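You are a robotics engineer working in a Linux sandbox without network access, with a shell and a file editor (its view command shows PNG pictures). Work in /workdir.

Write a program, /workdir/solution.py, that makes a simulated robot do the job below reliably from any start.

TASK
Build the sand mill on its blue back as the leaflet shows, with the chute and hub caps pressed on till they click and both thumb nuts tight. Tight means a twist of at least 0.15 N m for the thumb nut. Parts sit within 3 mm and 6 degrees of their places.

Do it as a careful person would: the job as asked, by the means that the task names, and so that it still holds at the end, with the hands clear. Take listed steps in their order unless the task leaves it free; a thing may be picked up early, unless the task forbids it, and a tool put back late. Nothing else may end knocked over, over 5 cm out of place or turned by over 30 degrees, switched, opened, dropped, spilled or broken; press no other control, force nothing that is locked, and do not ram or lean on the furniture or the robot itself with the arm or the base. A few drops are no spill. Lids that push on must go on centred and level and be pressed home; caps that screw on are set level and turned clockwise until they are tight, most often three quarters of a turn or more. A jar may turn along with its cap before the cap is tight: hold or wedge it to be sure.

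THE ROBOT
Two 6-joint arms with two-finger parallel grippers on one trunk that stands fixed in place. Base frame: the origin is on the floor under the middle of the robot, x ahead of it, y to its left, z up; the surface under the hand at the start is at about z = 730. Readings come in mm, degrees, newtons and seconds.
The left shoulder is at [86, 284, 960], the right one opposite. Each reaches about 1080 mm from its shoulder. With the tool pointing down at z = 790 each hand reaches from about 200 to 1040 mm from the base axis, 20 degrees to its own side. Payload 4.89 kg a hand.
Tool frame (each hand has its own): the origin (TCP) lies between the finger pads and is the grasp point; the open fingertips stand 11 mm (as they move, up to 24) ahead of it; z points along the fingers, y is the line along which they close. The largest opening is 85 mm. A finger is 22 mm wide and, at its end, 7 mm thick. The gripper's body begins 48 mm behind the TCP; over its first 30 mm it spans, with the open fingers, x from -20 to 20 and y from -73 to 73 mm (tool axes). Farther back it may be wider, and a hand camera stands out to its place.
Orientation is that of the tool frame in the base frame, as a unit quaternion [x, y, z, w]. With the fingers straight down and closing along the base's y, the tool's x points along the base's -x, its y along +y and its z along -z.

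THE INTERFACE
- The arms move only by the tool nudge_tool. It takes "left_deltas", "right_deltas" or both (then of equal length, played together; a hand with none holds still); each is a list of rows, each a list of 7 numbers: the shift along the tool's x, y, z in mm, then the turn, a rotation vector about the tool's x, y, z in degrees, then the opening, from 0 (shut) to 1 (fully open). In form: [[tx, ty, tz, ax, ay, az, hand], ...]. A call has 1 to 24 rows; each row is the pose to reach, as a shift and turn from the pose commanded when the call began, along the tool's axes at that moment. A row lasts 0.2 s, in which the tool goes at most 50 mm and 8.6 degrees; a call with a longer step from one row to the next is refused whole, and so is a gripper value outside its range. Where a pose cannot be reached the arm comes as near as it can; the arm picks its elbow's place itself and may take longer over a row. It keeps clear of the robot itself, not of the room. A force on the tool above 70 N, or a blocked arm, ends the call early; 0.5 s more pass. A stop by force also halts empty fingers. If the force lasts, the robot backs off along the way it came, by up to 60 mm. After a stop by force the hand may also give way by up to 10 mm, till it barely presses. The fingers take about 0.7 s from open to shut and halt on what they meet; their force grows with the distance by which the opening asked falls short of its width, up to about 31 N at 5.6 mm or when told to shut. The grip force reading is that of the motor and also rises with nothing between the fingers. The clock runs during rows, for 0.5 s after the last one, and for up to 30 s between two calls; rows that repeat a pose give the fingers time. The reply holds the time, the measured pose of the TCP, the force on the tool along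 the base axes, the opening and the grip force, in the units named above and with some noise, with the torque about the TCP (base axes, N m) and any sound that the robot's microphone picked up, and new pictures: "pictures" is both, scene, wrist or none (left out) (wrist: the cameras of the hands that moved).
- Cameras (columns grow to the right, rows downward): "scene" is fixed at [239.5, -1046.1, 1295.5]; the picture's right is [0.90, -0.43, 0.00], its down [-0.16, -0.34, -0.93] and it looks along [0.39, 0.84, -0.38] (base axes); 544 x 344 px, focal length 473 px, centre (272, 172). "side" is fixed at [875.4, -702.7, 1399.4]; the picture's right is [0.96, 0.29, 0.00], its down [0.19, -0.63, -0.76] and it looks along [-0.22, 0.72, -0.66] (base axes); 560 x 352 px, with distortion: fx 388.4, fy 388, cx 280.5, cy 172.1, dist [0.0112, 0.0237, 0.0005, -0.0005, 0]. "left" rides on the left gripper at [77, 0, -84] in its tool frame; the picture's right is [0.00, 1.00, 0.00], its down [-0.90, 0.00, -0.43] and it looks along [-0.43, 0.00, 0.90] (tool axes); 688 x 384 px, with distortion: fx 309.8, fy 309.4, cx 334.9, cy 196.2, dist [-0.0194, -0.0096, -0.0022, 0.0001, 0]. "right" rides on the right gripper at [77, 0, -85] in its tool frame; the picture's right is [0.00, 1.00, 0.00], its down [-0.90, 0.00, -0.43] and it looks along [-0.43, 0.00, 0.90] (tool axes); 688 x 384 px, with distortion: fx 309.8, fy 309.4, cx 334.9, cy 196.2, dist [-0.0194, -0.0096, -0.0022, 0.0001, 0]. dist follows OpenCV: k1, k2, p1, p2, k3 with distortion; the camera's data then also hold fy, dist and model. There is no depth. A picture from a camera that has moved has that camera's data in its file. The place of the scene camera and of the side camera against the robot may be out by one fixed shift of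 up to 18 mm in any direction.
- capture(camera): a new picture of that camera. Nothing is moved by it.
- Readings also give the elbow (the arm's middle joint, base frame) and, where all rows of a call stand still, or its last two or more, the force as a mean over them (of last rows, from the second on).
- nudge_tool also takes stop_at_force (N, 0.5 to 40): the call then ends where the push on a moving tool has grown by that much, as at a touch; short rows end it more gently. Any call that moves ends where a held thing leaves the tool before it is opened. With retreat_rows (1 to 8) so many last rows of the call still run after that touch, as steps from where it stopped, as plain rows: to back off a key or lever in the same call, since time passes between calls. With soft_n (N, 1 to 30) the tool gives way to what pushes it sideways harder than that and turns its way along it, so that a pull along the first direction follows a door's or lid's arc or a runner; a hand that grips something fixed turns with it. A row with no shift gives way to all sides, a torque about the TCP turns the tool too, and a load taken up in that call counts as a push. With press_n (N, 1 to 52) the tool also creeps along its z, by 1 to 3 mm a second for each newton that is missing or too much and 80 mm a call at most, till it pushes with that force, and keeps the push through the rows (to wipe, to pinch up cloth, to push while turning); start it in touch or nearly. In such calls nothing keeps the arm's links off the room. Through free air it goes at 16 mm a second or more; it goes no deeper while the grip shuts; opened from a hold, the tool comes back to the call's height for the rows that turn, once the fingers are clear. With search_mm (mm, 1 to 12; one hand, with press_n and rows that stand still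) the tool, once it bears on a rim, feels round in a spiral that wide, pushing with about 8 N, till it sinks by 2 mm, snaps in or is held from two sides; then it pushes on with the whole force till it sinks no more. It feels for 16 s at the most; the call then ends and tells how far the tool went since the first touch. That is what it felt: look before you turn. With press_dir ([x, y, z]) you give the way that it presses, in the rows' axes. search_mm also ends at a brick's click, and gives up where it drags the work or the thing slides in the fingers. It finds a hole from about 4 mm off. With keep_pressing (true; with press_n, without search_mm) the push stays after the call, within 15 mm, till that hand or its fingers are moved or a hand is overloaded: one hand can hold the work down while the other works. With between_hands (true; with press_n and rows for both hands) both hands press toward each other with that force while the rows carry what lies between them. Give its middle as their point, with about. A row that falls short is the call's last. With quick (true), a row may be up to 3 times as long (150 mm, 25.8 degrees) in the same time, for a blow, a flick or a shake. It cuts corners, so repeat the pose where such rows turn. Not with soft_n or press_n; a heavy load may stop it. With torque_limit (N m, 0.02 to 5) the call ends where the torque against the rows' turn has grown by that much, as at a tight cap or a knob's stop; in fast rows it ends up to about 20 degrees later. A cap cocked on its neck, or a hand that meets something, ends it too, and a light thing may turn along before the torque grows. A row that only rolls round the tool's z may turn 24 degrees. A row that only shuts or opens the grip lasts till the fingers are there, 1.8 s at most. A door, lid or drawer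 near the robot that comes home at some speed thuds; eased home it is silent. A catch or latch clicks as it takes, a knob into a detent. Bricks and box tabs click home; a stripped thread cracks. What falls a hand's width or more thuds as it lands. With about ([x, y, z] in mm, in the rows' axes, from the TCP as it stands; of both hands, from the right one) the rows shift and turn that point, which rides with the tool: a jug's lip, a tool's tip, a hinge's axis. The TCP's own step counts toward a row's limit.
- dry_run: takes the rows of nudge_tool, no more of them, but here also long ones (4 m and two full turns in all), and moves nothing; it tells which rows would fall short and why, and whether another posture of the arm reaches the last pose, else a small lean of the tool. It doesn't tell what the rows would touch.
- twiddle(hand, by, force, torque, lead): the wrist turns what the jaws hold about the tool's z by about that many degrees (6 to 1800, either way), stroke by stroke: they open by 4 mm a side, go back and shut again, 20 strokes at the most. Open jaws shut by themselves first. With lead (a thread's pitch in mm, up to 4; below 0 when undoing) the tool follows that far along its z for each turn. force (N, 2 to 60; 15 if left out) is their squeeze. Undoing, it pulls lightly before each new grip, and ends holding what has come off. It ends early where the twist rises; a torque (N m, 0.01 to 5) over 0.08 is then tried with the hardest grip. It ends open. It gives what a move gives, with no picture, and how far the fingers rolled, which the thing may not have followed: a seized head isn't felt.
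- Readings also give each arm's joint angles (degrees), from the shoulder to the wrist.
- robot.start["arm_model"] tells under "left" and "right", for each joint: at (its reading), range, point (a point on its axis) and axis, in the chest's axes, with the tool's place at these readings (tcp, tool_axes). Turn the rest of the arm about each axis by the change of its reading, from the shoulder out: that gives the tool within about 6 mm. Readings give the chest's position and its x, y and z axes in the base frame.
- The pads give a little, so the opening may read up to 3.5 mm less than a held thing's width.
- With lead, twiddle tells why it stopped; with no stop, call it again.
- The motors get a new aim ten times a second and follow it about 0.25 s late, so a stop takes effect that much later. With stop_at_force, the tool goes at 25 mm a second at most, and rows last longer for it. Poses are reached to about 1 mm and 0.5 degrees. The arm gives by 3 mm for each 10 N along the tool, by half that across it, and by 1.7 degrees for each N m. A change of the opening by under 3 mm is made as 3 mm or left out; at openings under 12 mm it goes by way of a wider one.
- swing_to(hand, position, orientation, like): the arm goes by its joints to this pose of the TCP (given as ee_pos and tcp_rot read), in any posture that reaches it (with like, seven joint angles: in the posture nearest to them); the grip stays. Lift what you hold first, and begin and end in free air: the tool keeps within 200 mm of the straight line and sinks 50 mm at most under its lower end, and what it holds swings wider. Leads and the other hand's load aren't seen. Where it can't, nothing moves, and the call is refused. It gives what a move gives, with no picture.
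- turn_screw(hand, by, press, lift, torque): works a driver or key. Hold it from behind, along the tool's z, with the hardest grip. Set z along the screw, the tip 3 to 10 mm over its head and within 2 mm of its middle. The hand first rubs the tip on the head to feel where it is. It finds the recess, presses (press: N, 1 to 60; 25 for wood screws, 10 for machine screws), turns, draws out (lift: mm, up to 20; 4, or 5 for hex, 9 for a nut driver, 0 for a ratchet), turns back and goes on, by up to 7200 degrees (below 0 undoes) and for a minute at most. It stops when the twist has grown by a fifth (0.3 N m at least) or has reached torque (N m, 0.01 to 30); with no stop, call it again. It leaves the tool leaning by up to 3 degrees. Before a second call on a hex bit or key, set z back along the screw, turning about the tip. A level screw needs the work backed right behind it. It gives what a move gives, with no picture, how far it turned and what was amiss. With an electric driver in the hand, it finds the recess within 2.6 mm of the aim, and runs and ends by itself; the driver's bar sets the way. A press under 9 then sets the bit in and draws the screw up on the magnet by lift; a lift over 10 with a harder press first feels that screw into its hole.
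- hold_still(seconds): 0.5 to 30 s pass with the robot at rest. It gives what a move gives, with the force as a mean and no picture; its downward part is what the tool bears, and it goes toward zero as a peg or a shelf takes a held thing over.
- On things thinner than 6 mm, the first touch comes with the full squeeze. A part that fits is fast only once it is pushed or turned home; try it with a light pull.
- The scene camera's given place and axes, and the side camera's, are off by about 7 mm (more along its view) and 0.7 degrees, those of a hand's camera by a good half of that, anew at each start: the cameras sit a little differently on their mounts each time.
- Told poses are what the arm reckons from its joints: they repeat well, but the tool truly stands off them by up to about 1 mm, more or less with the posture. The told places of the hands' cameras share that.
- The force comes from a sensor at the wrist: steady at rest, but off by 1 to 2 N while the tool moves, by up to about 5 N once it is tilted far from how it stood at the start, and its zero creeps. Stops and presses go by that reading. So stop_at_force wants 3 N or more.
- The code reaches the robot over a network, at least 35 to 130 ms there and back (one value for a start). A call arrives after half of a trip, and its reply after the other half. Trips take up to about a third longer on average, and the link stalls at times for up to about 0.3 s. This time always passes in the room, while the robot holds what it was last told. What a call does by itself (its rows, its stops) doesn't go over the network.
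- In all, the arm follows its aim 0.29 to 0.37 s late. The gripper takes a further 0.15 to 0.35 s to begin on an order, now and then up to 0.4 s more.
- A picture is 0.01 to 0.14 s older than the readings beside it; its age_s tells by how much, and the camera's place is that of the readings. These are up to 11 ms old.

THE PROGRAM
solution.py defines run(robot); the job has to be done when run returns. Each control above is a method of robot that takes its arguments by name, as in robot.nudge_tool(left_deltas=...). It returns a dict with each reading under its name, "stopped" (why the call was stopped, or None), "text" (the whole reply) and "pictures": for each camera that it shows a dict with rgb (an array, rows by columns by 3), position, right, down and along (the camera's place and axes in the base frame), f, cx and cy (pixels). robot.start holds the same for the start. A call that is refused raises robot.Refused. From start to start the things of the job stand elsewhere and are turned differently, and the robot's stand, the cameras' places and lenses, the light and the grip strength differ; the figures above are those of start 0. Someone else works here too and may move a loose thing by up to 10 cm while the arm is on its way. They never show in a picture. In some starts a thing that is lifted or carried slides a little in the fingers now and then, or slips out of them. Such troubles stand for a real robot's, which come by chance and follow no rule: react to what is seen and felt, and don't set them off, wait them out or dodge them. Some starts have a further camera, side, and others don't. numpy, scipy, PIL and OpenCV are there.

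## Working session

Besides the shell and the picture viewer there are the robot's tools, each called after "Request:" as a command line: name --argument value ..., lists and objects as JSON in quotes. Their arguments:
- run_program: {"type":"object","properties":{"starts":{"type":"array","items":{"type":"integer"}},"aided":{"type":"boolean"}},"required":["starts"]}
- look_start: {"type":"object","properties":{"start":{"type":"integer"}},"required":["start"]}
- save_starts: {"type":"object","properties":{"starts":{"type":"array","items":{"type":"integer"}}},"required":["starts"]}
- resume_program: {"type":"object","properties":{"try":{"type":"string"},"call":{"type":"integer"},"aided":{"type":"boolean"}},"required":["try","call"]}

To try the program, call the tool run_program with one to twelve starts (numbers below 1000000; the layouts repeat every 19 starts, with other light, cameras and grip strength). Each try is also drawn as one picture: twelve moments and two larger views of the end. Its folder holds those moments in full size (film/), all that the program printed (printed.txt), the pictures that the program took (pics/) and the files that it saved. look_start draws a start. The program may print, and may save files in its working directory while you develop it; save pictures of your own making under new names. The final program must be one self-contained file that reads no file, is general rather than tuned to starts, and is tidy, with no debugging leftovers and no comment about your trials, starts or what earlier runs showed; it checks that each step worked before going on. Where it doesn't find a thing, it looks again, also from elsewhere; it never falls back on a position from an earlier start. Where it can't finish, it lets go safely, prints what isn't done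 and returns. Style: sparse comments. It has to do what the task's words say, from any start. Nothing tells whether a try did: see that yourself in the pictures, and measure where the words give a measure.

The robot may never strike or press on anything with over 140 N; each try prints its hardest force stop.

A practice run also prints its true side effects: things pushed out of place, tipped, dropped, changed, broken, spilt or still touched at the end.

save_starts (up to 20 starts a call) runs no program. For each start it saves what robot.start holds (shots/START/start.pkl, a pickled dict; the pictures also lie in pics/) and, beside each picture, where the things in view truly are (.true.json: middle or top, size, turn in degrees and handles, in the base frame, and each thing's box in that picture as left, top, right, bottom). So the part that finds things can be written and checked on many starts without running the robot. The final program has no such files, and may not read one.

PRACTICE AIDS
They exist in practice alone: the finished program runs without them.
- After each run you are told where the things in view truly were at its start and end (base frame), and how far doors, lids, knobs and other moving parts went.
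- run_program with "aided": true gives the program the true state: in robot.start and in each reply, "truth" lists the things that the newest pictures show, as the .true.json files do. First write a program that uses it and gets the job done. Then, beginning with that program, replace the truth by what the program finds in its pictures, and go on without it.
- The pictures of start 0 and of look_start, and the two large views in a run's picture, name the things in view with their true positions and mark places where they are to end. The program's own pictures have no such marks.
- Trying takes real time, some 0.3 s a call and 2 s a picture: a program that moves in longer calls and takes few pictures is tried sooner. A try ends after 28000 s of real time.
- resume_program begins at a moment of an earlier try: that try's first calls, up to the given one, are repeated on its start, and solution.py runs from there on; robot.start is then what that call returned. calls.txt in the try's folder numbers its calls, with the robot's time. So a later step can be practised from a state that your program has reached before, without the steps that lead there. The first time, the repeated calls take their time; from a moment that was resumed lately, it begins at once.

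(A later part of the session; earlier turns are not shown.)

```bash
cd /workdir && cat src/50_arm.py src/60_bench.py
```

```text
# Moving.

OVERHEAD = TABLE + 85
GIVE = .52  # mm that the arm yields for each newton


class Chain:
    """An arm's kinematics, from the model that the robot gives."""

    def __init__(self, model, chest):
        self.real = [i for i, axis in enumerate(model['axis']) if any(axis)]
        self.zero = np.array(model['at'])[self.real]
        self.range = np.array(model['range'])[self.real]
        self.points = carry(chest, np.array(model['point'])[self.real])
        self.axes = unit(np.array(model['axis'])[self.real] @ chest[:3, :3].T)
        self.tool = chest @ frame(model['tcp'], Rotation.from_matrix(np.array(model['tool_axes']).T).as_matrix())
        self.base = self.points[0]

    def forward(self, q):
        """The tool's pose, and each joint's place and axis."""
        turns = Rotation.from_rotvec(self.axes * (q - self.zero)[:, None], degrees=True).as_matrix()
        T, points, axes = np.eye(4), [], []
        for R, point, axis in zip(turns, self.points, self.axes):
            points.append(T[:3, :3] @ point + T[:3, 3])
            axes.append(T[:3, :3] @ axis)
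            T = T @ frame(point - R @ point, R)
        return T @ self.tool, np.array(points), np.array(axes)

    def solve(self, goal, seed=None):
        """Joint angles for a pose in the arm's usual posture, or None."""
        q = (self.zero if seed is None else seed).copy()
        for _ in range(40):
            T, points, axes = self.forward(q)
            sense = np.sign(axes[-1] @ T[:3, 2])
            E = T[:3, :3].T @ goal[:3, :3]
            roll = np.degrees(np.arctan2(E[1, 0] - E[0, 1], E[0, 0] + E[1, 1]))
            if abs(roll) > 20:
                q[-1] += sense * roll
                continue
            error = np.r_[goal[:3, 3] - T[:3, 3], 300 * T[:3, :3] @ Rotation.from_matrix(E).as_rotvec()]
            if norm(error) < .5:
                q[-1] = wrap(q[-1])
                return q if ((q > self.range[:, 0] + 3) & (q < self.range[:, 1] - 3)).all() else None
            J = np.r_[np.cross(axes, T[:3, 3] - points).T, 300 * axes.T]
            step = np.degrees(np.linalg.solve(J.T @ J + 30 * np.eye(len(q)), J.T @ error))
            if abs(step).max() < .02:
                break
            q += step / max(1, abs(step).max() / 25)
            q[2] = max(q[2], 3)
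        return None


class Arm:
    def __init__(self, link, hand):
        self.link, self.hand = link, hand
        start = link.reply
        chest = frame(start['chest position'], np.array(start['chest axes']).T)
        self.chain = Chain(start['arm_model'][hand], chest)
        self.order = 1.
        self.mount = inv(self.pose) @ Picture(start['pictures'][hand]).told
        self.sense = np.sign(self.chain.axes[-1] @ self.chain.tool[:3, 2])
        self.aim, self.evidence, self.sunk = self.pose, 1, 0.
        self.held, self.calibrated, self.station = None, False, self.pose

    def reading(self, name):
        return self.link.reply[f'{self.hand}_{name}']

    @property
    def pose(self):
        return frame(self.reading('ee_pos'), Rotation.from_quat(self.reading('tcp_rot')).as_matrix())

    @property
    def opening(self):
        return self.reading('gripper_width')

    @property
    def joints(self):
        return np.array(self.reading('joint angles'))[self.chain.real]

    @property
    def wrist(self):
        """The last joint's angle, counted round the tool's z."""
        return self.sense * self.joints[-1]

    @property
    def force(self):
        return np.array(self.link.reply.get(f'{self.hand}_mean force', self.reading('contact_force')))

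    @property
    def twist(self):
        return self.reading('torque')[2]

    @property
    def load(self):
        """Corners of the hand and of what it holds, in the tool frame."""
        held = [carry(self.held.pose, self.held.shape.corners)] if self.held else []
        return np.vstack([whole_hand(30).corners, *held])

    def holds(self, kind):
        return -3.5 < self.opening - HOLDS[kind].width < 2

    def play(self, poses, **options):
        steps = [inv(self.aim) @ pose for pose in poses]
        rows = [[*map(float, untwist(step)), float(self.order)] for step in steps]
        reply = self.link.call('nudge_tool', **{f'{self.hand}_deltas': rows}, **options)
        self.track(poses[-1], reply['stopped'])
        return reply['stopped']

    def track(self, goal, lost):
        """Keeps an estimate of the commanded pose, round which the measured one scatters."""
        way, error = norm(untwist(inv(self.aim) @ goal)), untwist(inv(goal) @ self.pose)
        if lost or norm(error[:3]) > 1.6 or norm(error[3:]) > .9:
            self.aim, self.evidence = self.pose, 1
        elif way > .5:
            self.evidence = 1 + 1 / (1 / self.evidence + (way / 150) ** 2)
            self.aim = goal @ twist(error / self.evidence)
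        else:
            self.aim = goal

    def line(self, start, goal, stride=35.):
        """Poses along a straight way, with the wrist rolling in the sense that its joint allows."""
        q = self.chain.solve(goal, self.joints)
        roll = 0. if q is None else self.sense * (q[-1] - self.joints[-1])
        rest = untwist(inv(start) @ goal @ turn(z=-roll))
        n = int(max(norm(rest[:3]) / stride, (norm(rest[3:]) + abs(roll)) / 8)) + 1
        return [start @ twist(rest * i / n) @ turn(z=roll * i / n) for i in range(1, n + 1)]

    def follow(self, poses, rest=1, **options):
        """Goes through the poses; returns why it was stopped, or None."""
        while len(poses) + rest > 24:
            batch, poses = poses[:18], poses[18:]
            stopped = self.play(batch, **options)
            if stopped:
                return stopped
        return self.play(poses + poses[-1:] * rest, **options)

    def move(self, goal, stride=35., **options):
        return self.follow(self.line(self.aim, goal, stride), **options)

    def rise(self, height, stride=10.):
        return self.move(shift(z=height) @ self.aim, stride)

    def roll(self, angle, step=23.5, **options):
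        n = int(abs(angle) / step) + 1
        return self.follow([self.aim @ turn(z=angle * i / n) for i in range(1, n + 1)], **options)

    def press(self, force, angle=0., step=23.5, rest=4, **options):
        """Pushes straight down; the commanded pose then lies deeper than the tool, by the arm's give."""
        before, wrist = self.aim, self.wrist
        stopped = self.roll(angle, step, rest=rest, press_n=force, press_dir=list(-before[2, :3]), **options)
        self.sunk = GIVE * max(self.force[2], 0)
        rolled = self.wrist - wrist if stopped else angle
        self.aim = shift(z=self.pose[2, 3] - self.sunk - before[2, 3]) @ before @ turn(z=rolled)
        return stopped

    def ease(self):
        if self.sunk:
            self.rise(self.sunk, 4)
        self.sunk = 0.

    def preset(self, opening):
        """Sets the opening that the fingers take on during the next move."""
        self.order = float(np.clip(opening / 85, 0, 1))

    def grip(self, opening):
        self.preset(opening)
        self.play([self.aim] * 3)

    def look(self):
        picture = Picture(self.link.capture(self.hand), self.hand, self.pose, self.opening)
        picture.mount = self.mount
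        picture.own = [Body(fingers(self.opening), np.eye(4), self.hand)]
        return picture

    def distance(self, point):
        return norm(point[..., :2] - self.chain.base[:2])

    def facing(self, point):
        return bearing(point[:2] - self.chain.base[:2])

    def reaches(self, pose, bend=16):
        """Whether the arm gets there with its elbow still bent that far."""
        q = self.chain.solve(pose) if self.distance(pose[:3, 3]) < 1100 else None
        return q is not None and q[2] > bend

    def bulk(self, tool):
        """Balls (x, y, z, radius) that fill the arm and its hand at that pose."""
        _, joints, _ = self.chain.forward(self.chain.solve(tool))
        line = np.vstack([joints[2:5], carry(tool, [(0, 0, -242), (0, 0, -140)])])
        links = np.vstack([np.linspace(a, b, int(norm(b - a) / 30) + 2) for a, b in zip(line, line[1:])])
        hand = carry(tool, whole_hand(30).skin[::2])
        return np.r_[np.c_[links, np.full(len(links), 60)], np.c_[hand, np.zeros(len(hand))]]

    def is_free(self, poses):
        """Whether the robot would go through the poses without falling short."""
        rows = [[*map(float, untwist(inv(self.aim) @ pose)), self.order] for pose in poses]
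        return 'fall short' not in self.link.robot.dry_run(**{f'{self.hand}_deltas': rows})['text']

    def viewpoint(self, target, distance, heading=0, lean=0):
        """A pose with the target on the camera's axis; the hand leans out as far as it has to."""
        for more in range(0, 41, 8):
            T = turn(z=self.facing(target)) @ turn(y=-lean - more) @ turn(z=heading) @ DOWN
            camera = T @ self.mount
            far = max(distance, (OVERHEAD + 30 - target[2] + camera[2, 3]) / -camera[2, 2])
            T[:3, 3] = target - carry(camera, [0, 0, far])
            if self.reaches(T, 25):
                return T
        return None


class Link:
    """The robot, its newest readings and the sounds that it has heard."""

    def __init__(self, robot):
        self.robot, self.reply, self.heard = robot, robot.start, ''

    def call(self, name, **arguments):
        self.reply = getattr(self.robot, name)(**arguments)
        self.heard += str(self.reply.get('heard') or '')
        return self.reply

    def capture(self, camera):
        self.reply = {**self.reply, **self.robot.capture(camera=camera)}
        return self.reply['pictures'][camera]


# What is known of the table and the things on it.

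class Bench:
    def __init__(self, back):
        self.back, self.middle, self.things, self.views = back, back.centre, [back], []

    def loose(self, kind, colour=None):
        return [t for t in self.things
                if t.kind == kind and colour in (None, t.colour) and not t.base and not t.hand]

    def supply(self, kind, colour):
        return self.loose(kind, colour) + self.loose('stand') * (kind == 'axle')

    def built(self, kind):
        return [t for t in self.things if t.kind == kind and t.base]

    @property
    def movable(self):
        return [t for t in self.things if t.kind in HOLDS and t is not self.back and not t.base and not t.hand]

    @property
    def scenery(self):
        return [t for t in self.things if t.kind != 'tray']

    def floor(self, point):
        for thing in [self.back] + self.loose('tray'):
            if thing.shape.solids[0].gap(at_height(carry(inv(thing.pose), [point])[:, :2], 2))[0] < 0:
                return TABLE + (PLATE if thing is self.back else TRAY_FLOOR)
        return TABLE

    def floors(self, kind, point):
        """The heights at which a part may lie there; the cross bar has rails on its tray."""
        floor = self.floor(point)
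        return [floor + RAILS] * (kind == 'bar' and floor == TABLE + TRAY_FLOOR) + [floor]

    def seat(self, part, seat):
        part.base, part.local, part.seat = self.back, seat, seat

    def fit_mill(self, pictures, free, steps=NEAR):
        """Fits the back together with the parts on it; returns the traces."""
        for part in self.things:
            if part.base:
                part.local = part.seat
                if part.kind in PLAY and part not in free:
                    free = {**free, part: freedom(PLAY[part.kind], shift(POSTS[0][0] * (part.kind == 'bar')))}
        traces = refine(pictures, free, self.scenery, steps)
        traces['mill'] = [t for body in free for t in traces[body] if not body.hand]
        return traces

    def skins(self, skip=None):
        return np.vstack([carry(t.pose, t.shape.skin) for t in self.things if t is not skip and not t.hand])

    def room(self, tool, opening, skins):
        """How far the hand at that pose stays from the things and, counted threefold, from the floor."""
        hand = whole_hand(opening)
        points = carry(inv(tool), skins)
        points = points[((points > hand.low - 10) & (points < hand.high + 10)).all(1)]
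        corners = carry(tool, hand.corners)
        lowest = corners[corners[:, 2].argmin()]
        return min(hand.gap(points).min(initial=10), 3 * (lowest[2] - self.floor(lowest)))

    def missing(self):
        """The kinds and colours of parts that are neither built in nor known to lie somewhere."""
        known = [('axle' if t.kind == 'stand' else t.kind, t.colour) for t in self.things]
        wanted = [step[:2] for step in STEPS]
        return [part for part in dict.fromkeys(wanted) if known.count(part) < wanted.count(part)]

    def forget(self, thing):
        self.things = [t for t in self.things if t is not thing]

    def add(self, found, least, most):
        for score, thing in found:
            same = [t for t in self.things if (t.kind, t.colour) == (thing.kind, thing.colour)]
            taken = any(norm(t.centre - thing.centre) < .75 * max(t.shape.size, thing.shape.size)
                        for t in self.things if t.colour == thing.colour and not t.hand)
            if score > least and len(same) < most and not taken:
                self.things.append(thing)

    def in_view(self, picture, thing):
        eye, points = picture.camera[:3, 3], carry(thing.pose, thing.shape.skin[::5])
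        clear = picture.inside(picture.pixels(points))
        if clear.mean() < .7 or norm(thing.centre - eye) > 400 + thing.shape.size:
            return False
        for other in self.scenery:
            if other is not thing and not other.hand and thing.kind != 'tray':
                clear &= ~other.shape.hides(carry(inv(other.pose), points), carry(inv(other.pose), eye), 0)
        _, shown, whole, _, _ = overlap(picture, thing)
        return clear.mean() > .7 and shown > .5 * whole > 60

    def check(self, pictures):
        """Follows loose things that have shifted a little, and forgets those that are gone."""
        for thing in list(self.things):
            if not thing.colour or thing.base or thing.hand or thing.kind in ('back', 'leaflet'):
                continue
            showing, before = [p for p in pictures if self.in_view(p, thing)], thing.pose
            if not showing or likeness(showing, thing) > (.8 if thing.kind == 'tray' else .55):
                continue
            if best_pose(showing, thing, [before], self.scenery) < SURE:
                edges = best_fit(showing, thing, [before], level(thing), self.scenery)
                thing.pose = before
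                if likeness(showing, thing) < (.6 if thing.kind == 'tray' else .2) and edges < .65:
                    self.forget(thing)
            if thing.kind == 'tray' and (thing not in self.things or norm(before - thing.pose)[:2].max() > 6):
                for stand in self.loose('stand') + self.loose('socket'):
                    if norm(stand.pose[:2, 3] - before[:2, 3]) < thing.shape.size:
                        self.forget(stand)

    def shows(self, picture, part):
        """Fits a loose part to a close picture; returns whether it is there."""
        if part.kind == 'stand':
            poses = [shift(x, y) @ part.pose for x, y in itertools.product((0, -3, 3), repeat=2)]
            best_fit([picture], part, poses, level(part, 1.5), self.scenery)
            trace = Trace(picture, part, self.scenery + picture.own, 2)
            upper = trace.points[:, 2] > SOCKET_TOP + 1
            socket, axle = (trace.hits()[among].sum() / max(among.sum(), 12) for among in (~upper, upper))
            if socket > .6 and axle < .3:
                self.things.append(Thing('socket', None, part.pose))
            return socket + axle > 1.1 and axle >= .3
        free = level(part, 3, *((1, 2) if part.kind == 'bar' else (0, 0)))
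        edges = best_fit([picture], part, [part.pose], free, self.scenery, WIDE[1:])
        return edges > .75 or edges > .45 and merit(part, likeness([picture], part), edges) > SURE - .1

    def take_stock(self, pictures):
        if not pictures:
            return
        self.check(pictures)
        if not self.loose('leaflet') and pictures[0] in self.views:
            leaflet, behind = Thing('leaflet', 'grey'), flat(*self.middle[:2], TABLE, bearing(self.middle))
            poses = [behind @ flat(far, aside, 0, yaw) @ turn(y=27) for far in range(90, 300, 18)
                     for aside in range(-150, 151, 50) for yaw in range(-32, 33, 8)]
            self.add([(best_pose(self.views, leaflet, poses, [self.back]), leaflet)], .9, 1)
        if len(self.loose('tray')) < 2:
            self.add(seek_pale(pictures, 'tray', 'grey', lambda point: [TABLE], self.scenery, self.middle), 1, 2)
        for kind, colour in self.missing():
            count = [step[:2] for step in STEPS].count((kind, colour))
            known = pictures, kind, colour, functools.partial(self.floors, kind), self.scenery
            if colour:
                self.add(seek_pale(*known, self.middle) if kind == 'bar' else seek(*known), SURE, count)
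            for tray in self.loose('tray') * (kind == 'axle'):
                stands = count - sum(t.kind == kind for t in self.things)
                self.add(seek_stands(pictures, tray, self.scenery), .125, stands)

    def open_ground(self, cell=5):
        """A function that tells how far points on the table are from its edge, and from the nearest tray."""
        corner = self.back.pose[:2, 3] - 450
        xy = corner + cell * np.stack(np.meshgrid(*[np.arange(900 // cell)] * 2, indexing='ij'), -1)
        points = at_height(xy.reshape(-1, 2), TABLE)
        wood, other = np.zeros((2, *xy.shape[:2]))
        for picture in self.views:
            seen = carry(inv(picture.camera), points).reshape(*xy.shape[:2], 3)
            uv = picture.project(seen)
            valid = picture.inside(uv) & (seen[..., 2] > 50)
            shown, open_view = (picture.sample(m.astype(np.float32), uv) * valid for m in colours(picture, 'wood'))
            wood, other = wood + shown, other + open_view - shown
        table, taken = (wood > .5) & (wood > 2 * other), np.zeros(wood.shape, bool)
        for thing in self.things:
            if not thing.hand and not thing.base and thing.kind != 'leaflet':
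                low, high = thing.shape.low, thing.shape.high
                local = carry(inv(thing.pose), at_height(points[:, :2], thing.centre[2]))
                gap = (abs(local - (low + high) / 2) - (high - low) / 2).max(1).reshape(wood.shape)
                table |= gap < 12
                taken |= (gap < cell / 2) & (thing.kind == 'tray')
        table = cv2.morphologyEx(table.astype(np.uint8), cv2.MORPH_CLOSE, np.ones((5, 5)))
        fields = np.stack([cell * cv2.distanceTransform(m.astype(np.uint8), cv2.DIST_L2, 5) for m in (table, ~taken)])

        def gaps(points):
            index = np.clip(np.round((points[..., :2] - corner) / cell).astype(int), 0, len(table) - 1)
            return fields[:, index[..., 0], index[..., 1]]
        return gaps
```

```bash
cd /workdir && cat src/70_plan.py; sed -n 1,300p src/80_job.py
```

```text
# Planning.

def overhead(tool, load):
    """The pose raised so far that the load (points in the tool frame) passes over everything."""
    return shift(z=max(0, OVERHEAD - carry(tool, load)[:, 2].min())) @ tool


def awkwardness(arm, tool):
    heading = wrap(yaw_of(tool @ inv(DOWN)) - arm.facing(tool[:3, 3]))
    return tilt_of(tool @ DOWN) / 6 + abs(heading) / 70


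def cheapest(choices, extra, bound=np.inf):
    """The least total of a known cost and a further one, which is worked out only where it can matter."""
    best = bound, None
    for cost, choice in sorted(choices, key=lambda c: c[0]):
        if cost >= best[0]:
            break
        more, result = extra(choice, best[0] - cost)
        if cost + more < best[0]:
            best = cost + more, result
    return best


def plan_grip(bench, arm, part, goals, bound=45):
    """The cost, and the hand's pose for taking the part, its grip on it and the goal that suits that grip."""
    hold, skins, known = HOLDS[part.kind], bench.skins(part), {}
    skins = skins[np.min([norm(skins - pose[:3, 3]) for pose in [part.pose] + goals[::6]], 0) < 330]

    def tightness(tool, grip, bound):
        key = tuple(np.round(10 * tool[:3] + .01).flat)
        if key not in known:
            room = bench.room(tool, hold.opening, skins)
            known[key] = [25 / min(room, 7) - 25 / 7 if room > .8 else np.inf, None]
        cost, reached = known[key]
        if cost < bound and reached is None:
            load = np.vstack([whole_hand(30).corners, carry(inv(grip), part.shape.corners)])
            reached = known[key][1] = arm.reaches(tool) and arm.reaches(overhead(tool, load))
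        return cost if reached else np.inf

    def placing(grip, bound):
        tools = [(goal, goal @ grip) for goal in goals]
        return cheapest([(awkwardness(arm, tool), (goal, tool)) for goal, tool in tools if tool[2, 2] < -.45],
                        lambda choice, left: (tightness(choice[1], grip, 3 * left) / 3, choice[0]), bound)

    def taking(choice, bound):
        tool, grip = choice
        cost, goal = placing(grip, bound)
        return np.inf if goal is None else cost + tightness(tool, grip, bound - cost), (tool, grip, goal)

    choices, tip = [], shift(z=fingertip(hold.width))
    for askew in (0, 6, -6)[:1 if part.kind in PERIOD else 3]:
        swing = tip @ turn(x=askew) @ inv(tip)
        for cost, grip in grips(part.kind):
            tool = part.pose @ grip @ swing
            if tool[2, 2] < -.65 and abs(tool[2, 1]) < .2:
                choices.append((cost + abs(askew) + awkwardness(arm, tool), (tool, grip)))
    return cheapest(choices, taking, bound)


def plan_rest(bench, arm, nut, busy):
    """Poses in which the shut fingertips bear on the nut, clear of the other arm's bulk; the best first."""
    top, skins, found = carry(nut.pose, nut.shape.high * UP), bench.skins(nut), []
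    skins = skins[norm(skins - top) > 20]
    tips = [(x, y, fingertip(0)) for x in (-11, 11) for y in (-7.5, 7.5)]
    for lean, aside, heading in itertools.product((15, 30, 45, 60), range(-75, 76, 25), (0, 90, -90, 150, -150)):
        tool = turn(z=arm.facing(top) + aside) @ turn(y=-lean) @ turn(z=heading) @ DOWN
        corners = carry(tool, tips)
        tool[:3, 3] = top - corners[corners[:, 2] < corners[:, 2].min() + 1].mean(0)
        if arm.reaches(tool) and arm.reaches(overhead(tool, arm.load)) and bench.room(tool, 0, skins) > 4:
            balls = arm.bulk(tool)
            gap = (norm(balls[:, None, :3] - busy[:, :3]) - balls[:, 3:] - busy[:, 3]).min()
            if gap > 25:
                found.append((lean / 10 + abs(heading) / 200 - min(gap, 80) / 5, tool))
    return [tool for _, tool in sorted(found, key=lambda f: f[0])]


def spun(pose, kind, step=15):
    """The pose, and for a round part all its turns."""
    return [pose @ turn(z=yaw) for yaw in range(0, 360, step if kind in PERIOD else 360)]


def spread_out(poses, points):
    """Points of the back at each of the poses (x, y, yaw)."""
    c, s = np.cos(np.radians(poses[:, 2:])), np.sin(np.radians(poses[:, 2:]))
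    x, y = np.array(points, float)[:, :2].T
    return np.stack([poses[:, :1] + c * x - s * y, poses[:, 1:2] + s * x + c * y], -1)


def strain(bench, arms, poses):
    """How far beyond easy reach the seats lie, for the arms that get at their parts; a nut takes both arms."""
    total, nuts = np.zeros(len(poses)), []
    for kind, colour, seat in STEPS:
        seats = spread_out(poses, [carry(seat, HOLDS[kind].places[0][:3])])[:, 0]
        worst = np.zeros(len(poses))
        for part in bench.supply(kind, colour):
            nearest = min(arm.distance(part.centre) for arm in arms)
            able = [arm for arm in arms if arm.distance(part.centre) <= max(nearest, 880)]
            worst = np.maximum(worst, np.min([arm.distance(seats) for arm in able], 0) - 875)
        total += worst * (.15 if kind in ('axle', 'wheel', 'cap') else .5)
        if kind == 'nut':
            nuts.append([arm.distance(seats) for arm in arms])
    nuts = np.array(nuts)
    turning, holding = 3 * np.maximum(nuts - 870, 0), np.clip(nuts[::-1, ::-1] - 1020, 0, 150) / 2
    return total + (turning + holding).min(1).sum(0)


def plan_site(bench, arms):
    """The poses through which to slide the back so that the arms reach all its seats, and the parts in its way."""
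    here = np.r_[bench.back.pose[:2, 3], yaw_of(bench.back.pose)]
    moves = np.array(list(itertools.product(range(-240, 241, 12), range(-180, 181, 12), range(-110, 111, 10))))
    gaps, plate = bench.open_ground(), bench.back.shape.solids[0]
    outline = np.vstack([plate.outline, plate.rim(16)[0]])
    parts = [t for t in bench.movable if bench.floor(t.centre) == TABLE]
    edge, trays = gaps(spread_out(here[None], outline)).min(-1)[:, 0]

    def sliding(move, bound):
        poses = here + np.linspace(0, 1, 25)[1:, None] * move
        last = gaps(spread_out(poses[-1:], outline)).min(-1)[:, 0]
        cost = 1.5 * max(0, 35 - last[0]) + max(0, 30 - last[1])
        if last.min() < 12 or cost > bound:
            return np.inf, None
        swept = spread_out(poses, outline)
        if (gaps(swept).min((1, 2)) < [min(edge, 10), min(trays, 12)]).any():
            return np.inf, None
        blocking = [t for t in parts if norm(swept - t.centre[:2]).min() < t.shape.size + 10]
        return cost + 30 * len(blocking), ([flat(x, y, TABLE, yaw) for x, y, yaw in poses], blocking)

    staying = strain(bench, arms, here[None])[0] + 3 * max(0, 25 - edge)
    costs = strain(bench, arms, here + moves) + 8 + norm(moves[:, :2]) / 25 + abs(moves[:, 2]) / 12
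    return cheapest(zip(costs, moves), sliding, staying)[1] or ([], [])


def free_spots(bench, part, arm, avoid):
    """Poses where the part would stand well clear of all else and of those points, handy for that arm."""
    skins, gaps, spots = cKDTree(np.vstack([bench.skins(part), avoid])[:, :2]), bench.open_ground(), []
    yaws = range(0, 360, 360 if part.kind in PERIOD else 30)
    for x, y in itertools.product(range(-420, 421, 30), repeat=2):
        spot = bench.back.pose[:3, 3] + [x, y, 0]
        spot[2] = bench.floor(spot)
        if not 350 < arm.distance(spot) < 860 or norm(spot - part.centre) < 40 or skins.query(spot[:2])[0] < 10:
            continue
        for yaw in yaws:
            pose = resting(part.shape, np.eye(4), spot, yaw)
            corners = carry(pose, part.shape.skin[::7])
            room = skins.query(corners[:, :2])[0].min()
            if spot[2] == TABLE:
                room = min(room, gaps(corners)[0].min() - 15) - 5
            if room > 8 and bench.floor(corners[0]) == spot[2] != TABLE + PLATE:
                spots.append((norm(spot - part.centre) / 40 - min(room, 30), pose))
    spots = [pose for _, pose in sorted(spots, key=lambda s: s[0])]
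    return [turned for pose in spots[:4 * len(yaws)] for turned in spun(pose, part.kind, 30)]


# The job.

TIGHT, FIRM = .15, .27  # N m: the least twist for a nut, and the one aimed for
ROLL = 165  # how far the wrist turns to either side
NUT_GRIP = 59.5  # the fingertips' height while they turn a nut, just over the bar's ribs
# Offsets with which to try a seat; the camera tells least along its view.
TRIES = ((0, 0), (0, 0), (1.1, 0), (-1.1, 0), (0, 1), (0, -1), (2.2, 0), (-2.2, 0))
# Rounds of views to search from: ahead of a tray's middle, outward of it, and the distance.
SEARCH = (((-40, 30, 320), (0, -170, 380)), ((-90, 50, 240), (60, 50, 250)),
          ((140, 40, 380), (-60, -160, 250), (40, -160, 280)))


class Trouble(Exception):
    """A step went wrong."""


class Job:
    def __init__(self, robot):
        self.link = Link(robot)
        self.arms = [Arm(self.link, hand) for hand in HANDS]
        self.bench = self.origin = self.busy = self.goal = None
        self.todo, self.lost, self.doubts = list(STEPS), [], []

    @property
    def back(self):
        return self.bench.back

    # Getting about.

    def engage(self, arm):
        """Gives the arm the table to itself."""
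        if self.busy is not arm:
            for other in self.arms:
                if other is not arm:
                    self.travel(other, other.station)
            self.busy = arm
        if not arm.calibrated:
            self.calibrate(arm)

    def travel(self, arm, goal):
        """Goes up and across to the goal, or to the lowest safe height over it."""
        load = arm.load
        start, end = overhead(arm.aim, load), overhead(goal, load)
        if start[2, 3] > arm.aim[2, 3] + 2:
            self.expect(arm, arm.move(start, 25))
        way = [overhead(pose, load) for pose in arm.line(arm.aim, end)]
        if goal is not arm.station and self.leaflet_gap(way, load) < min(20, self.leaflet_gap([start, end], load) - 3):
            self.travel(arm, arm.station)
            way = [overhead(pose, load) for pose in arm.line(arm.aim, end)]
        self.expect(arm, arm.follow(way))
        if norm(arm.pose[:3, 3] - end[:3, 3]) > 10:
            raise Trouble(f'the {arm.hand} arm fell short')

    def leaflet_gap(self, poses, load):
        behind = box(0, 200, -210, 210, 0, 297)
        return min([behind.gap(carry(inv(leaflet.pose) @ pose, load)).min()
                    for leaflet in (self.bench.loose('leaflet') if self.bench else []) for pose in poses] + [np.inf])

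    def expect(self, arm, stopped=None):
        if arm.held and arm.opening < HOLDS[arm.held.kind].width - 4:
            part, arm.held = arm.held, None
            self.bench.forget(part)
            self.lost.append(carry(arm.pose @ part.pose, part.shape.centre))
            for socket in self.bench.loose('socket') * (part.kind == 'axle'):
                if norm(socket.pose[:2, 3] - part.home[:2, 3]) < 5:
                    self.bench.forget(socket)
                    self.bench.things.append(Thing('stand', None, socket.pose))
            raise Trouble(f'the {part.kind} slipped out of the hand')
        if stopped:
            raise Trouble(f'the {arm.hand} arm was stopped: {stopped}')

    def lower(self, arm, goal, stride=5.):
        """A gentle move that has to meet nothing."""
        self.expect(arm, arm.move(goal, stride, rest=2, stop_at_force=5))

    # Looking.

    def view(self, arm, target, distance, heading=0, lean=0):
        pose = arm.viewpoint(target, distance, heading, lean)
        if pose is None:
            return []
        if not arm.held:
            arm.preset(85)
        self.travel(arm, pose)
        return [arm.look()]

    def find_back(self):
        def looks():
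            shots = self.link.robot.start['pictures']
            yield [arm.look() for arm in self.arms] + [Picture(shots[name]) for name in shots if name not in HANDS]
            for angle in (0, 25, -25, 50):
                target = carry(turn(z=angle), [750, 0, TABLE])
                arm = self.nearest(target)
                yield self.view(arm, target, 450)
                self.travel(arm, arm.station)
        for pictures in looks():
            found = [f for p in pictures for f in seek([p], 'back', 'blue', lambda point: [TABLE], [])]
            score, back = max(found, key=lambda f: f[0], default=(0, None))
            if score > .85:
                self.bench, self.origin = Bench(back), flat(*back.pose[:3, 3], bearing(back.centre))
                for arm, aside in zip(self.arms, (290, -290)):
                    facing = arm.facing(carry(self.origin, [0, aside, 0]))
                    arm.station = flat(*arm.chain.base[:2], TABLE + 250, facing) @ shift(x=400) @ DOWN
                return
        raise Trouble('the blue back was not found')

    def nearest(self, point):
        return min(self.arms, key=lambda arm: arm.distance(point))

    def fit_back(self, pictures):
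        return support(self.bench.fit_mill(pictures, {self.back: level(self.back)}, WIDE)['mill'], 60)

    def follow_back(self, arm, pictures):
        """Brings the back's pose up to date, and looks for it farther round if it has been moved."""
        back, last = self.back, self.back.pose
        if pictures and self.fit_back(pictures) > .65:
            return
        poses = [shift(x, y) @ last @ turn(z=yaw) for x in range(-120, 121, 30) for y in range(-120, 121, 30)
                 for yaw in (range(-45, 46, 15) if self.bench.built('axle') or arm.calibrated else (0, 180))]
        for distance, heading in ((280, 0), (380, 0), (320, 60), (320, -60)):
            pictures, back.pose = self.view(arm, last[:3, 3], distance, heading), last
            if not pictures:
                continue
            if arm.calibrated and self.fit_back(pictures) > .7:
                return
            if best_pose(pictures, back, [last] + poses, self.bench.scenery) > .7 and self.fit_back(pictures) > .55:
                return
        back.pose = last
        raise Trouble('the blue back is not to be seen')

    def calibrate(self, arm):
        """Finds how the camera sits on the hand, from several views of the back."""
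        for _ in range(3):
            self.follow_back(arm, [])
            target = carry(self.back.pose, [0, 0, PLATE])
            pictures = [arm.look()] + [picture for heading, lean in ((80, 0), (0, 20), (-80, 0))
                                       for picture in self.view(arm, target, 190, heading, lean)]
            traces = refine(pictures, {self.back: level(self.back, 5)}, self.bench.scenery, ((16, 8), (12, 6)) + WIDE,
                            mount=freedom([4, 4, 10, .5, .5, .5]))[self.back]
            if len(pictures) > 2 and min(support([trace]) for trace in traces) > .6:
                arm.mount, arm.calibrated = pictures[0].mount, True
                self.bench.views += pictures
                return
        raise Trouble(f'the {arm.hand} camera could not be calibrated')

    def survey(self, places):
        """Takes stock from views of places (ahead, aside, distance) round where the back lay at first."""
        pictures = []
        for ahead, aside, distance in places:
            target = carry(self.origin, [ahead, aside, 0])
            arm = self.nearest(carry(self.origin, [0, np.sign(aside) * 290, 0]))
            self.engage(arm)
            pictures += self.view(arm, target, distance)
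        self.bench.views += pictures
        self.bench.take_stock(pictures)

    def tray_place(self, side):
        """Where the tray on that side lies, ahead and aside."""
        places = [carry(inv(self.origin), tray.centre)[:2] for tray in self.bench.loose('tray')]
        return next((place for place in places if place[1] * side > 0), (0, 290 * side))

    def search(self, wanted):
        """Looks round, first where things were lost, until what is wanted has turned up."""
        while self.lost and not wanted():
            ahead, aside, _ = carry(inv(self.origin), self.lost.pop())
            aside = np.clip(aside, self.tray_place(-1)[1] - 70, self.tray_place(1)[1] + 70)
            self.survey([(ahead, aside, distance) for distance in (340, 250)])
        self.lost = []
        sides = (1, -1) if self.busy is self.arms[0] else (-1, 1)
        for places, side in itertools.product(SEARCH, sides):
            if wanted():
                return
            ahead, aside = self.tray_place(side)
            self.survey([(ahead + farther, aside + side * out, distance) for farther, out, distance in places])

    # Taking a part.

    def choose(self, parts, goals):
        """The best of the parts, the arm for it and its plan; or None."""
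        def planning(choice, bound):
            arm, part = choice
            if part.kind == 'stand':
                part = Thing('axle', None, part.pose)
                self.bench.forget(choice[1])
            cost, plan = plan_grip(self.bench, arm, part, goals, bound)
            if part is not choice[1]:
                self.bench.things.append(choice[1])
            return cost, (*choice, plan)
        far = [(arm, part, max(arm.distance(part.centre), arm.distance(goals[0][:3, 3])))
               for arm in self.arms for part in parts]
        return cheapest([(max(distance - 850, 0) / 12 + 2 * (arm is not self.busy), (arm, part))
                         for arm, part, distance in far if distance < 1120], planning, 45)[1]

    def inspect(self, arm, part, tool):
        """Looks at a loose part from above; returns whether it is there."""
        self.engage(arm)
        arm.preset(85)
        self.travel(arm, shift(z=60) @ tool)
        picture, before = arm.look(), part.centre
        self.bench.take_stock([picture])
        if part in self.bench.things and self.bench.shows(picture, part):
            return True
        if part is self.back:
            self.follow_back(arm, [])
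        else:
            self.bench.forget(part)
            self.lost.append(before)
        return False

    def reach_for(self, arm, part, tool, opening):
        """Brings the open fingers down round the part, unless a last look shows that it has moved."""
        self.engage(arm)
        arm.preset(opening)
        self.travel(arm, tool)
        top, planned = carry(part.pose, part.shape.corners)[:, 2].max(), part.pose
        self.lower(arm, shift(z=max(top + 12 - carry(tool, arm.load)[:, 2].min(), 15)) @ tool)
        if not self.bench.shows(arm.look(), part):
            part.pose = planned
            return False
        moved = untwist(inv(planned) @ part.pose)
        if norm(moved[:3]) > 3 or norm(moved[3:]) > 3 and part.kind in ('wheel', *HOLDS.keys() - PERIOD):
            return False
        tool = shift(*part.centre - carry(planned, part.shape.centre)) @ tool
        self.lower(arm, tool)
        return norm(arm.pose[:3, 3] - tool[:3, 3]) < 1.8

    def take(self, parts, goals, relay=True):
        """Grips one of the parts so that it can be set at one of the goals; returns the arm, grip and goal."""
        for _ in range(8):
            self.search(parts)
            if not parts():
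                raise Trouble('the part was not found')
            choice = self.choose(parts(), goals())
            if choice:
                arm, part, (tool, _, _) = choice
                if not self.inspect(arm, part, tool):
                    continue
                choice = self.choose([part], goals())
            if not choice:
                if not relay:
                    raise Trouble('the part cannot be gripped where it lies')
                self.make_way(parts()[0], goals()[0])
                continue
            arm, part, (tool, grip, goal) = choice
            kind = 'axle' if part.kind == 'stand' else part.kind
            if self.reach_for(arm, part, tool, HOLDS[kind].opening):
                self.grasp(arm, part, kind, grip)
                return arm, grip, goal
        raise Trouble('the part is not where it was seen')

    def grasp(self, arm, part, kind, grip):
        arm.grip(0)
        if part.kind == 'stand':
            self.bench.forget(part)
            self.bench.things.append(Thing('socket', None, part.pose))
            part = Thing('axle', None, part.pose)
            self.bench.things += [part] * arm.holds(kind)
        if not arm.holds(kind):
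            arm.grip(HOLDS[kind].opening)
            raise Trouble(f'the {kind} was not gripped')
        if part is not self.back:
            part.home, part.hand, arm.held = part.pose, arm.hand, part
            part.pose = part.grip = inv(grip)
            self.expect(arm, arm.rise(20, 8))

    def fit_held(self, arm, picture):
        """Finds how the part lies between the fingers. An axle's mirror shank shows too little to follow it far."""
        part, start = arm.held, arm.held.grip
        pads = shift(z=fingertip(arm.opening) - 8)

        def fit(poses, spread, steps=NEAR):
            edges = best_fit([picture], part, poses, freedom(spread, inv(start) @ pads), self.bench.scenery, steps)
            return edges, part.pose
        if part.kind == 'axle':
            fit([start], [.6, .4, .5, .2, .2, 0], NEAR[1:])
            return
        if part.kind == 'wheel':
            edges, pose = fit([start @ turn(z=yaw) for yaw in range(-24, 25, 8)], [1, .5, .7, .7, 1.5, 3])
        elif part.kind in PERIOD:
            edges, pose = fit([start], [.6, .5, .7, .7, 2.5, 1.5])
        else:
            edges, pose = fit([start], [1.5, .8, 1.5, 1, 2.5, 2], WIDE)
        if edges < (.58 if part.kind in ('nut', 'cap') else .68):
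            slid = [shift(*-drop * arm.pose[2, :3] * [1, 0, 1]) @ pads @ turn(y=angle) @ inv(pads) @ start
                    for drop, angle in itertools.product((0, 3, 6, 10), (0, -8, 8, -16, 16))]
            other = fit(slid, [.6, .5, 1.5, .7, 4, 2])
            edges, pose = other if other[0] > edges + .12 else (edges, pose)
        between_pads = untwist(inv(pads) @ pose @ inv(start) @ pads) * [1, 0, 1, 0, 1, 1]
        part.pose, part.grip = pose, pads @ twist(between_pads) @ inv(pads) @ start

    def let_go(self, arm):
        part, arm.held = arm.held, None
        arm.ease()
        part.pose, part.hand = arm.pose @ part.pose, None
        arm.grip(HOLDS[part.kind].opening)
        self.expect(arm, arm.rise(25))

    def set_down(self, arm, goal):
```

```bash
cd /workdir && sed -n 301,660p src/80_job.py
```

```text
        self.travel(arm, goal @ inv(arm.held.pose))
        self.fit_held(arm, arm.look())
        tool = goal @ inv(arm.held.pose)
        self.travel(arm, tool)
        arm.move(shift(z=-1) @ tool, 5, stop_at_force=4)
        self.expect(arm)
        part = arm.held
        self.let_go(arm)
        part.pose = shift(*(part.pose - goal)[:2, 3]) @ goal

    def put_aside(self, part, towards, avoid=np.zeros((0, 3))):
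        goals = free_spots(self.bench, part, towards, avoid)
        if not goals:
            raise Trouble(f'there is no room for the {part.kind}')
        arm, _, goal = self.take(lambda: [part] * (part in self.bench.things), lambda: goals, relay=False)
        self.set_down(arm, goal)

    def make_way(self, part, goal):
        """Moves a part that cannot go straight to its goal to a handier spot, or else a neighbour that hems it in."""
        skin = carry(part.pose, part.shape.skin)
        gaps = {t: cKDTree(skin).query(carry(t.pose, t.shape.skin))[0].min() for t in self.bench.movable}
        for thing in sorted((t for t in gaps if gaps[t] < 45), key=gaps.get):
            arm = self.nearest(goal[:3, 3] if thing is part else thing.centre)
            goals = free_spots(self.bench, thing, arm, skin)
            if goals and self.choose([thing], goals):
                return self.put_aside(thing, arm, skin)
        raise Trouble(f'the {part.kind} cannot be taken to its place')

    def place_back(self):
        """Slides the back to where the arms reach all its seats."""
        for _ in range(4):
            way, blocking = plan_site(self.bench, self.arms)
            for part in blocking:
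                swept = np.vstack([carry(pose, self.back.shape.skin) for pose in way[::2] + way[-1:]])
                self.put_aside(part, self.nearest(part.centre), swept)
            if not way:
                return
            arm, grip, _ = self.take(lambda: [self.back], lambda: way[-1:], relay=False)
            arm.follow([pose @ grip for pose in way], stop_at_force=12)
            self.back.pose = flat(*(arm.pose @ inv(grip))[:2, 3], TABLE, yaw_of(arm.pose @ inv(grip)))
            arm.grip(HOLDS['back'].opening)
            self.follow_back(arm, self.view(arm, self.back.pose[:3, 3], 260))
            if norm(untwist(inv(way[-1]) @ self.back.pose)) < 12:
                return

    # Building a part in.

    def target(self, kind, seat):
        """Where the seat is; the caps go by the bar, which has some play."""
        if kind == 'cap':
            return self.bench.built('bar')[0].pose @ shift(z=-SLEEVE_TOP) @ seat
        return self.back.pose @ seat

    def line_up(self, arm):
        """Fits the held part and the mill to one picture; returns whether the mill is seen."""
        picture, last = arm.look(), self.back.pose
        self.fit_held(arm, picture)
        if support(self.bench.fit_mill([picture], {self.back: freedom([2, 2, 0, 0, 0, 1])})['mill'], 40) > .6:
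            return True
        self.back.pose = last
        return self.fit_back([picture]) > .65

    def gauge(self, arm, seat):
        """Touches the top of the boss with the held axle, to learn how far that sticks out."""
        part = arm.held
        tool = self.back.pose @ shift(x=5, z=ENTRY['axle']) @ seat @ inv(part.grip)
        self.travel(arm, tool)
        if arm.move(shift(z=-6) @ tool, 3, stop_at_force=4):
            self.expect(arm)
            part.pose = part.grip = part.grip @ shift(z=tool[2, 3] - arm.pose[2, 3] - .4)

    def insert(self, arm, seat):
        """Lowers the held part onto its seat; returns the seat as the part is turned on it."""
        part = arm.held
        tool = self.target(part.kind, seat) @ inv(part.pose)

        def turned():
            return seat @ turn(z=yaw_of(inv(self.target(part.kind, seat)) @ tool @ part.pose) * (part.kind in PERIOD))

        def over(height):
            return shift(z=height) @ self.target(part.kind, turned()) @ inv(part.pose)

        def standoff():
            return (arm.pose @ part.pose)[2, 3] - self.target(part.kind, seat)[2, 3]

        def seated():
            self.expect(arm)
            if self.line_up(arm):
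                error = inv(self.target(part.kind, seat)) @ arm.pose @ part.pose
                return norm(error[:2, 3]) < 2.5 and standoff() < STANDOFF.get(part.kind, 3) and tilt_of(error) < 6

        entry, found = ENTRY[part.kind], False
        for ahead, aside in TRIES:
            if not found:
                self.travel(arm, over(entry + 5))
                picture = arm.look()
                self.fit_held(arm, picture)
                self.follow_back(arm, [picture])
                self.travel(arm, over(entry + 5))
            self.lower(arm, over(entry + 5))
            found = self.line_up(arm)
            if found and norm(arm.pose[:3, 3] - over(entry + 5)[:3, 3]) > 1:
                self.lower(arm, over(entry + 5))
                found = self.line_up(arm)
            if not found:
                continue
            self.link.heard = ''
            offset = shift(*carry(turn(z=yaw_of(arm.aim @ DOWN)), [ahead, aside, 0]))
            self.expect(arm, arm.move(offset @ over(entry + 3)))
            heights = np.r_[np.arange(entry + 1, max(entry - 14, -3), -2), np.arange(entry - 16, -3, -4), -3]
            arm.follow([offset @ over(height) for height in heights], stop_at_force=5)
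            if seated():
                return turned()
            self.expect(arm, arm.rise(entry + 5 - standoff(), 5))
        raise Trouble(f'the {part.kind} did not go onto its seat')

    def clicked(self, arm, forces):
        for force in forces:
            if 'snap' not in self.link.heard and 'click' not in self.link.heard:
                arm.press(force, rest=5)
        arm.ease()
        return 'snap' in self.link.heard or 'click' in self.link.heard

    def push_home(self, arm, part, tool):
        """Presses on top of the part with the shut fingers."""
        top = carry(part.pose, [0, 0, part.shape.high[2]])
        tool = frame(top - fingertip(0) * tool[:3, 2], tool[:3, :3])
        self.travel(arm, tool)
        arm.grip(0)
        self.lower(arm, shift(z=12) @ tool)
        arm.move(shift(z=-3) @ tool, 3, stop_at_force=5)
        done = self.clicked(arm, (20, 32, 45))
        arm.rise(15)
        return done

    def confirm(self, arm, part):
        """Whether the part is seen on its seat, from one side or another."""
        arm.preset(85)
        for heading in (None, 70, -70)[part.kind == 'axle':]:
            if heading:
                pictures = self.view(arm, part.centre, 150, heading)
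            else:
                self.travel(arm, shift(z=25) @ arm.aim)
                pictures = [arm.look()]
            if not pictures:
                continue
            self.follow_back(arm, pictures)
            seated = self.back.pose @ part.seat
            poses = spun(seated, part.kind, 8)[:8] if part.kind == 'wheel' else [part.pose]
            edges = best_fit(pictures, part, poses, freedom([1, 1, 1, 1, 1, 2]), self.bench.scenery)
            error = inv(seated) @ part.pose
            if edges > .6 and norm(error[:2, 3]) < 2.5 and error[2, 3] < 2.5:
                if part.kind in ('wheel', 'bar'):
                    part.seat = part.local
                return True
        return False

    def build_in(self, kind, colour, seat):
        arm = next((arm for arm in self.arms if arm.held), None)
        if not arm:
            arm, _, goal = self.take(lambda: self.bench.supply(kind, colour),
                                     lambda: spun(self.target(kind, seat), kind))
            self.goal = seat @ inv(self.target(kind, seat)) @ goal
        elif kind == 'axle':
            self.gauge(arm, self.goal)
        part = arm.held
        seat = self.insert(arm, self.goal)
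        home = kind not in ('chute', 'cap') or self.clicked(arm, (14, 22))
        tool = arm.aim
        self.let_go(arm)
        seat = inv(self.back.pose) @ self.target(kind, seat)
        self.bench.seat(part, shift(z=part.pose[2, 3] - TABLE - BAR_TOP) @ seat if kind == 'nut' else seat)
        if not self.confirm(arm, part):
            self.bench.forget(part)
            self.lost.append(part.centre)
            raise Trouble(f'the {kind} is not on its seat')
        if not home and not self.push_home(arm, part, tool):
            self.doubts.append(f'the {kind} was pressed on, but no click was heard')

    # The thumb nuts.

    def over_nut(self, arm, nut, wrist):
        """The upright pose for turning the nut, with the wrist at that angle."""
        tool = flat(*nut.pose[:2, 3], TABLE + NUT_GRIP + fingertip(26), arm.facing(nut.centre)) @ DOWN
        q = arm.chain.solve(tool)
        return None if q is None else tool @ turn(z=wrist - arm.sense * q[-1])

    def turners(self, nut):
        """The arms that can turn the nut, the one at work first."""
        able = [arm for arm in self.arms if arm.distance(nut.centre) < 905]
        if not able:
            raise Trouble('the nut is out of reach')
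        return sorted(able, key=lambda arm: arm is not self.busy)

    def find_nut(self, arm, nut, wrist):
        """Brings the open hand over the nut and measures how high on its post that is."""
        self.engage(arm)
        arm.preset(HOLDS['nut'].opening)
        self.travel(arm, self.over_nut(arm, nut, wrist))
        self.follow_back(arm, [arm.look()])
        self.travel(arm, self.over_nut(arm, nut, wrist))
        self.lower(arm, shift(z=18) @ self.over_nut(arm, nut, wrist))
        picture, post = arm.look(), nut.seat[:2, 3]
        self.bench.fit_mill([picture], {self.back: level(self.back, 1)})
        poses = [self.back.pose @ shift(*post, BAR_TOP + height) for height in range(0, 11, 2)]
        if best_fit([picture], nut, poses, freedom(PLAY['nut']), self.bench.scenery) > .5:
            nut.seat = shift(*post, nut.local[2, 3])
        nut.local = nut.seat

    def grip_nut(self, arm, nut, wrist):
        self.lower(arm, self.over_nut(arm, nut, wrist), 4)
        arm.grip(0)
        if not arm.holds('nut'):
            arm.grip(HOLDS['nut'].opening)
            raise Trouble('the nut was not gripped')

    def run_down(self, nut):
        """Spins the nut down its post, stroke by stroke, until it meets the bar."""
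        arm = self.turners(nut)[0]
        self.find_nut(arm, nut, -ROLL)
        for _ in range(14):
            self.grip_nut(arm, nut, -ROLL)
            snug = arm.press(8, 2 * ROLL, 23.5 if nut.seat[2, 3] > BAR_TOP + 2.3 else 8, rest=1, torque_limit=.09)
            nut.seat = shift(z=-PITCH * (arm.wrist + ROLL) / 360) @ nut.seat
            if snug and nut.seat[2, 3] > BAR_TOP + 3:
                arm.press(4, -ROLL - arm.wrist, 12, rest=1)
            arm.ease()
            arm.grip(HOLDS['nut'].opening)
            if snug:
                self.find_nut(arm, nut, arm.wrist)
                if nut.seat[2, 3] < BAR_TOP + 1.8:
                    self.bench.seat(self.bench.built('bar')[0], shift(z=SLEEVE_TOP))
                    return
                self.lower(arm, self.over_nut(arm, nut, arm.wrist), 4)
            self.expect(arm, arm.roll(-ROLL - arm.wrist))
        raise Trouble('the nut did not run down')

    def plan_hold(self, nut):
        """An arm and its wrist's angle for tightening the nut, the other arm, and its poses for holding the mill."""
        other = next(t for t in self.bench.built('nut') if t is not nut)
        for arm in sorted(self.turners(nut), key=lambda arm: arm.distance(nut.centre) - arm.distance(other.centre)):
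            helper = self.arms[arm is self.arms[0]]
            wrist = min(range(-ROLL, ROLL - 90, 15), key=lambda wrist: self.over_nut(
                arm, nut, wrist + 30)[:3, 0] @ (other.centre - nut.centre))
            busy = np.vstack([arm.bulk(self.over_nut(arm, nut, wrist + more)) for more in (0, 45, 90)])
            rests = plan_rest(self.bench, helper, other, busy)
            if rests:
                return arm, wrist, helper, [inv(self.back.pose) @ rest for rest in rests]
        return self.turners(nut)[0], -ROLL, None, []

    def hold_down(self, arm, tool):
        """Presses on the mill with the shut fingertips and goes on pressing; returns whether that could be done."""
        if not arm.is_free([overhead(tool, arm.load), tool]):
            return False
        arm.preset(0)
        self.travel(arm, tool)
        self.lower(arm, shift(z=8) @ tool)
        arm.move(shift(z=-6) @ tool, 2, stop_at_force=4)
        arm.press(10, keep_pressing=True)
        return True

    def nip_up(self, arm, force):
        """Turns on in small steps for as long as the twist grows; returns the greatest twist."""
        zero, twists, last = arm.twist, [0], min(arm.wrist + 90, ROLL)
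        while arm.wrist < last and twists[-1] < FIRM and (len(twists) < 5 or twists[-1] > twists[-5] + .02):
            arm.press(force, np.clip((FIRM - twists[-1]) / .012, 6, 15), 4, rest=2)
            twists.append(arm.twist - zero)
        arm.ease()
        return max(twists)

    def tighten(self, nut):
        twists = []
        for attempt in range(3):
            arm, wrist, helper, rests = self.plan_hold(nut)
            self.find_nut(arm, nut, wrist + 5 * attempt)
            self.grip_nut(arm, nut, wrist + 5 * attempt)
            held = any(self.hold_down(helper, self.back.pose @ rest) for rest in rests[:12])
            twists.append(self.nip_up(arm, 5 if held else 15))
            arm.grip(HOLDS['nut'].opening)
            if held:
                helper.ease()
                self.travel(helper, helper.station)
            self.expect(arm, arm.rise(25))
            if twists[-1] > TIGHT + (.06 if held else .03):
                return
        if max(twists) < TIGHT:
            raise Trouble('the nut did not get tight')
        self.doubts.append(f'a nut took a twist of only {max(twists):.2f} N m')

    # The whole.

    def recover(self, put_back):
        """Takes the hands up, after putting back what is held if that is asked for."""
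        self.busy = None
        for arm in self.arms:
            arm.ease()
            if not arm.held and not arm.order:
                arm.grip(arm.opening + 12)
            self.travel(arm, arm.aim)
        for arm in self.arms:
            if arm.held:
                self.engage(arm)
                if put_back:
                    self.set_down(arm, arm.held.home)

    def persist(self, step, *arguments):
        for attempt in itertools.count(1):
            try:
                return step(*arguments)
            except (Trouble, self.link.robot.Refused) as trouble:
                if attempt == 6:
                    raise
                print(f'Trying again: {trouble}.')
            keep = step == self.build_in and any(
                arm.held and arm.held.kind == arguments[0] and (attempt % 2 or arm.held.kind == 'axle')
                for arm in self.arms)
            with contextlib.suppress(Trouble):
                self.recover(not keep)

    def prepare(self):
        self.persist(self.find_back)
        self.persist(self.survey, [(-45, -290, 330), (0, -120, 380), (0, 120, 380), (-25, 290, 330)])
        self.persist(self.search, lambda: not self.bench.missing())
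        self.persist(self.place_back)

    def build(self):
        while self.todo:
            kind, colour, seat = self.todo[0]
            self.persist(self.build_in, kind, colour, seat)
            if kind == 'nut':
                nuts = self.bench.built('nut')
                self.persist(self.run_down, min(nuts, key=lambda nut: norm(nut.seat[:3, 3] - seat[:3, 3])))
                for nut in nuts * (len(nuts) == len(POSTS)):
                    self.persist(self.tighten, nut)
            self.todo.pop(0)

    def withdraw(self):
        self.recover(True)
        for arm in self.arms:
            arm.preset(85)
            self.travel(arm, arm.station)


def run(robot):
    job = Job(robot)
    try:
        job.prepare()
        job.build()
    except (Trouble, robot.Refused) as trouble:
        print(f'Gave up: {trouble}. Not done: ' + ', '.join(step[0] for step in job.todo) + '.')
    with contextlib.suppress(Trouble, robot.Refused):
        job.withdraw()
    for doubt in job.doubts:
        print(f'Not sure: {doubt}.')
```

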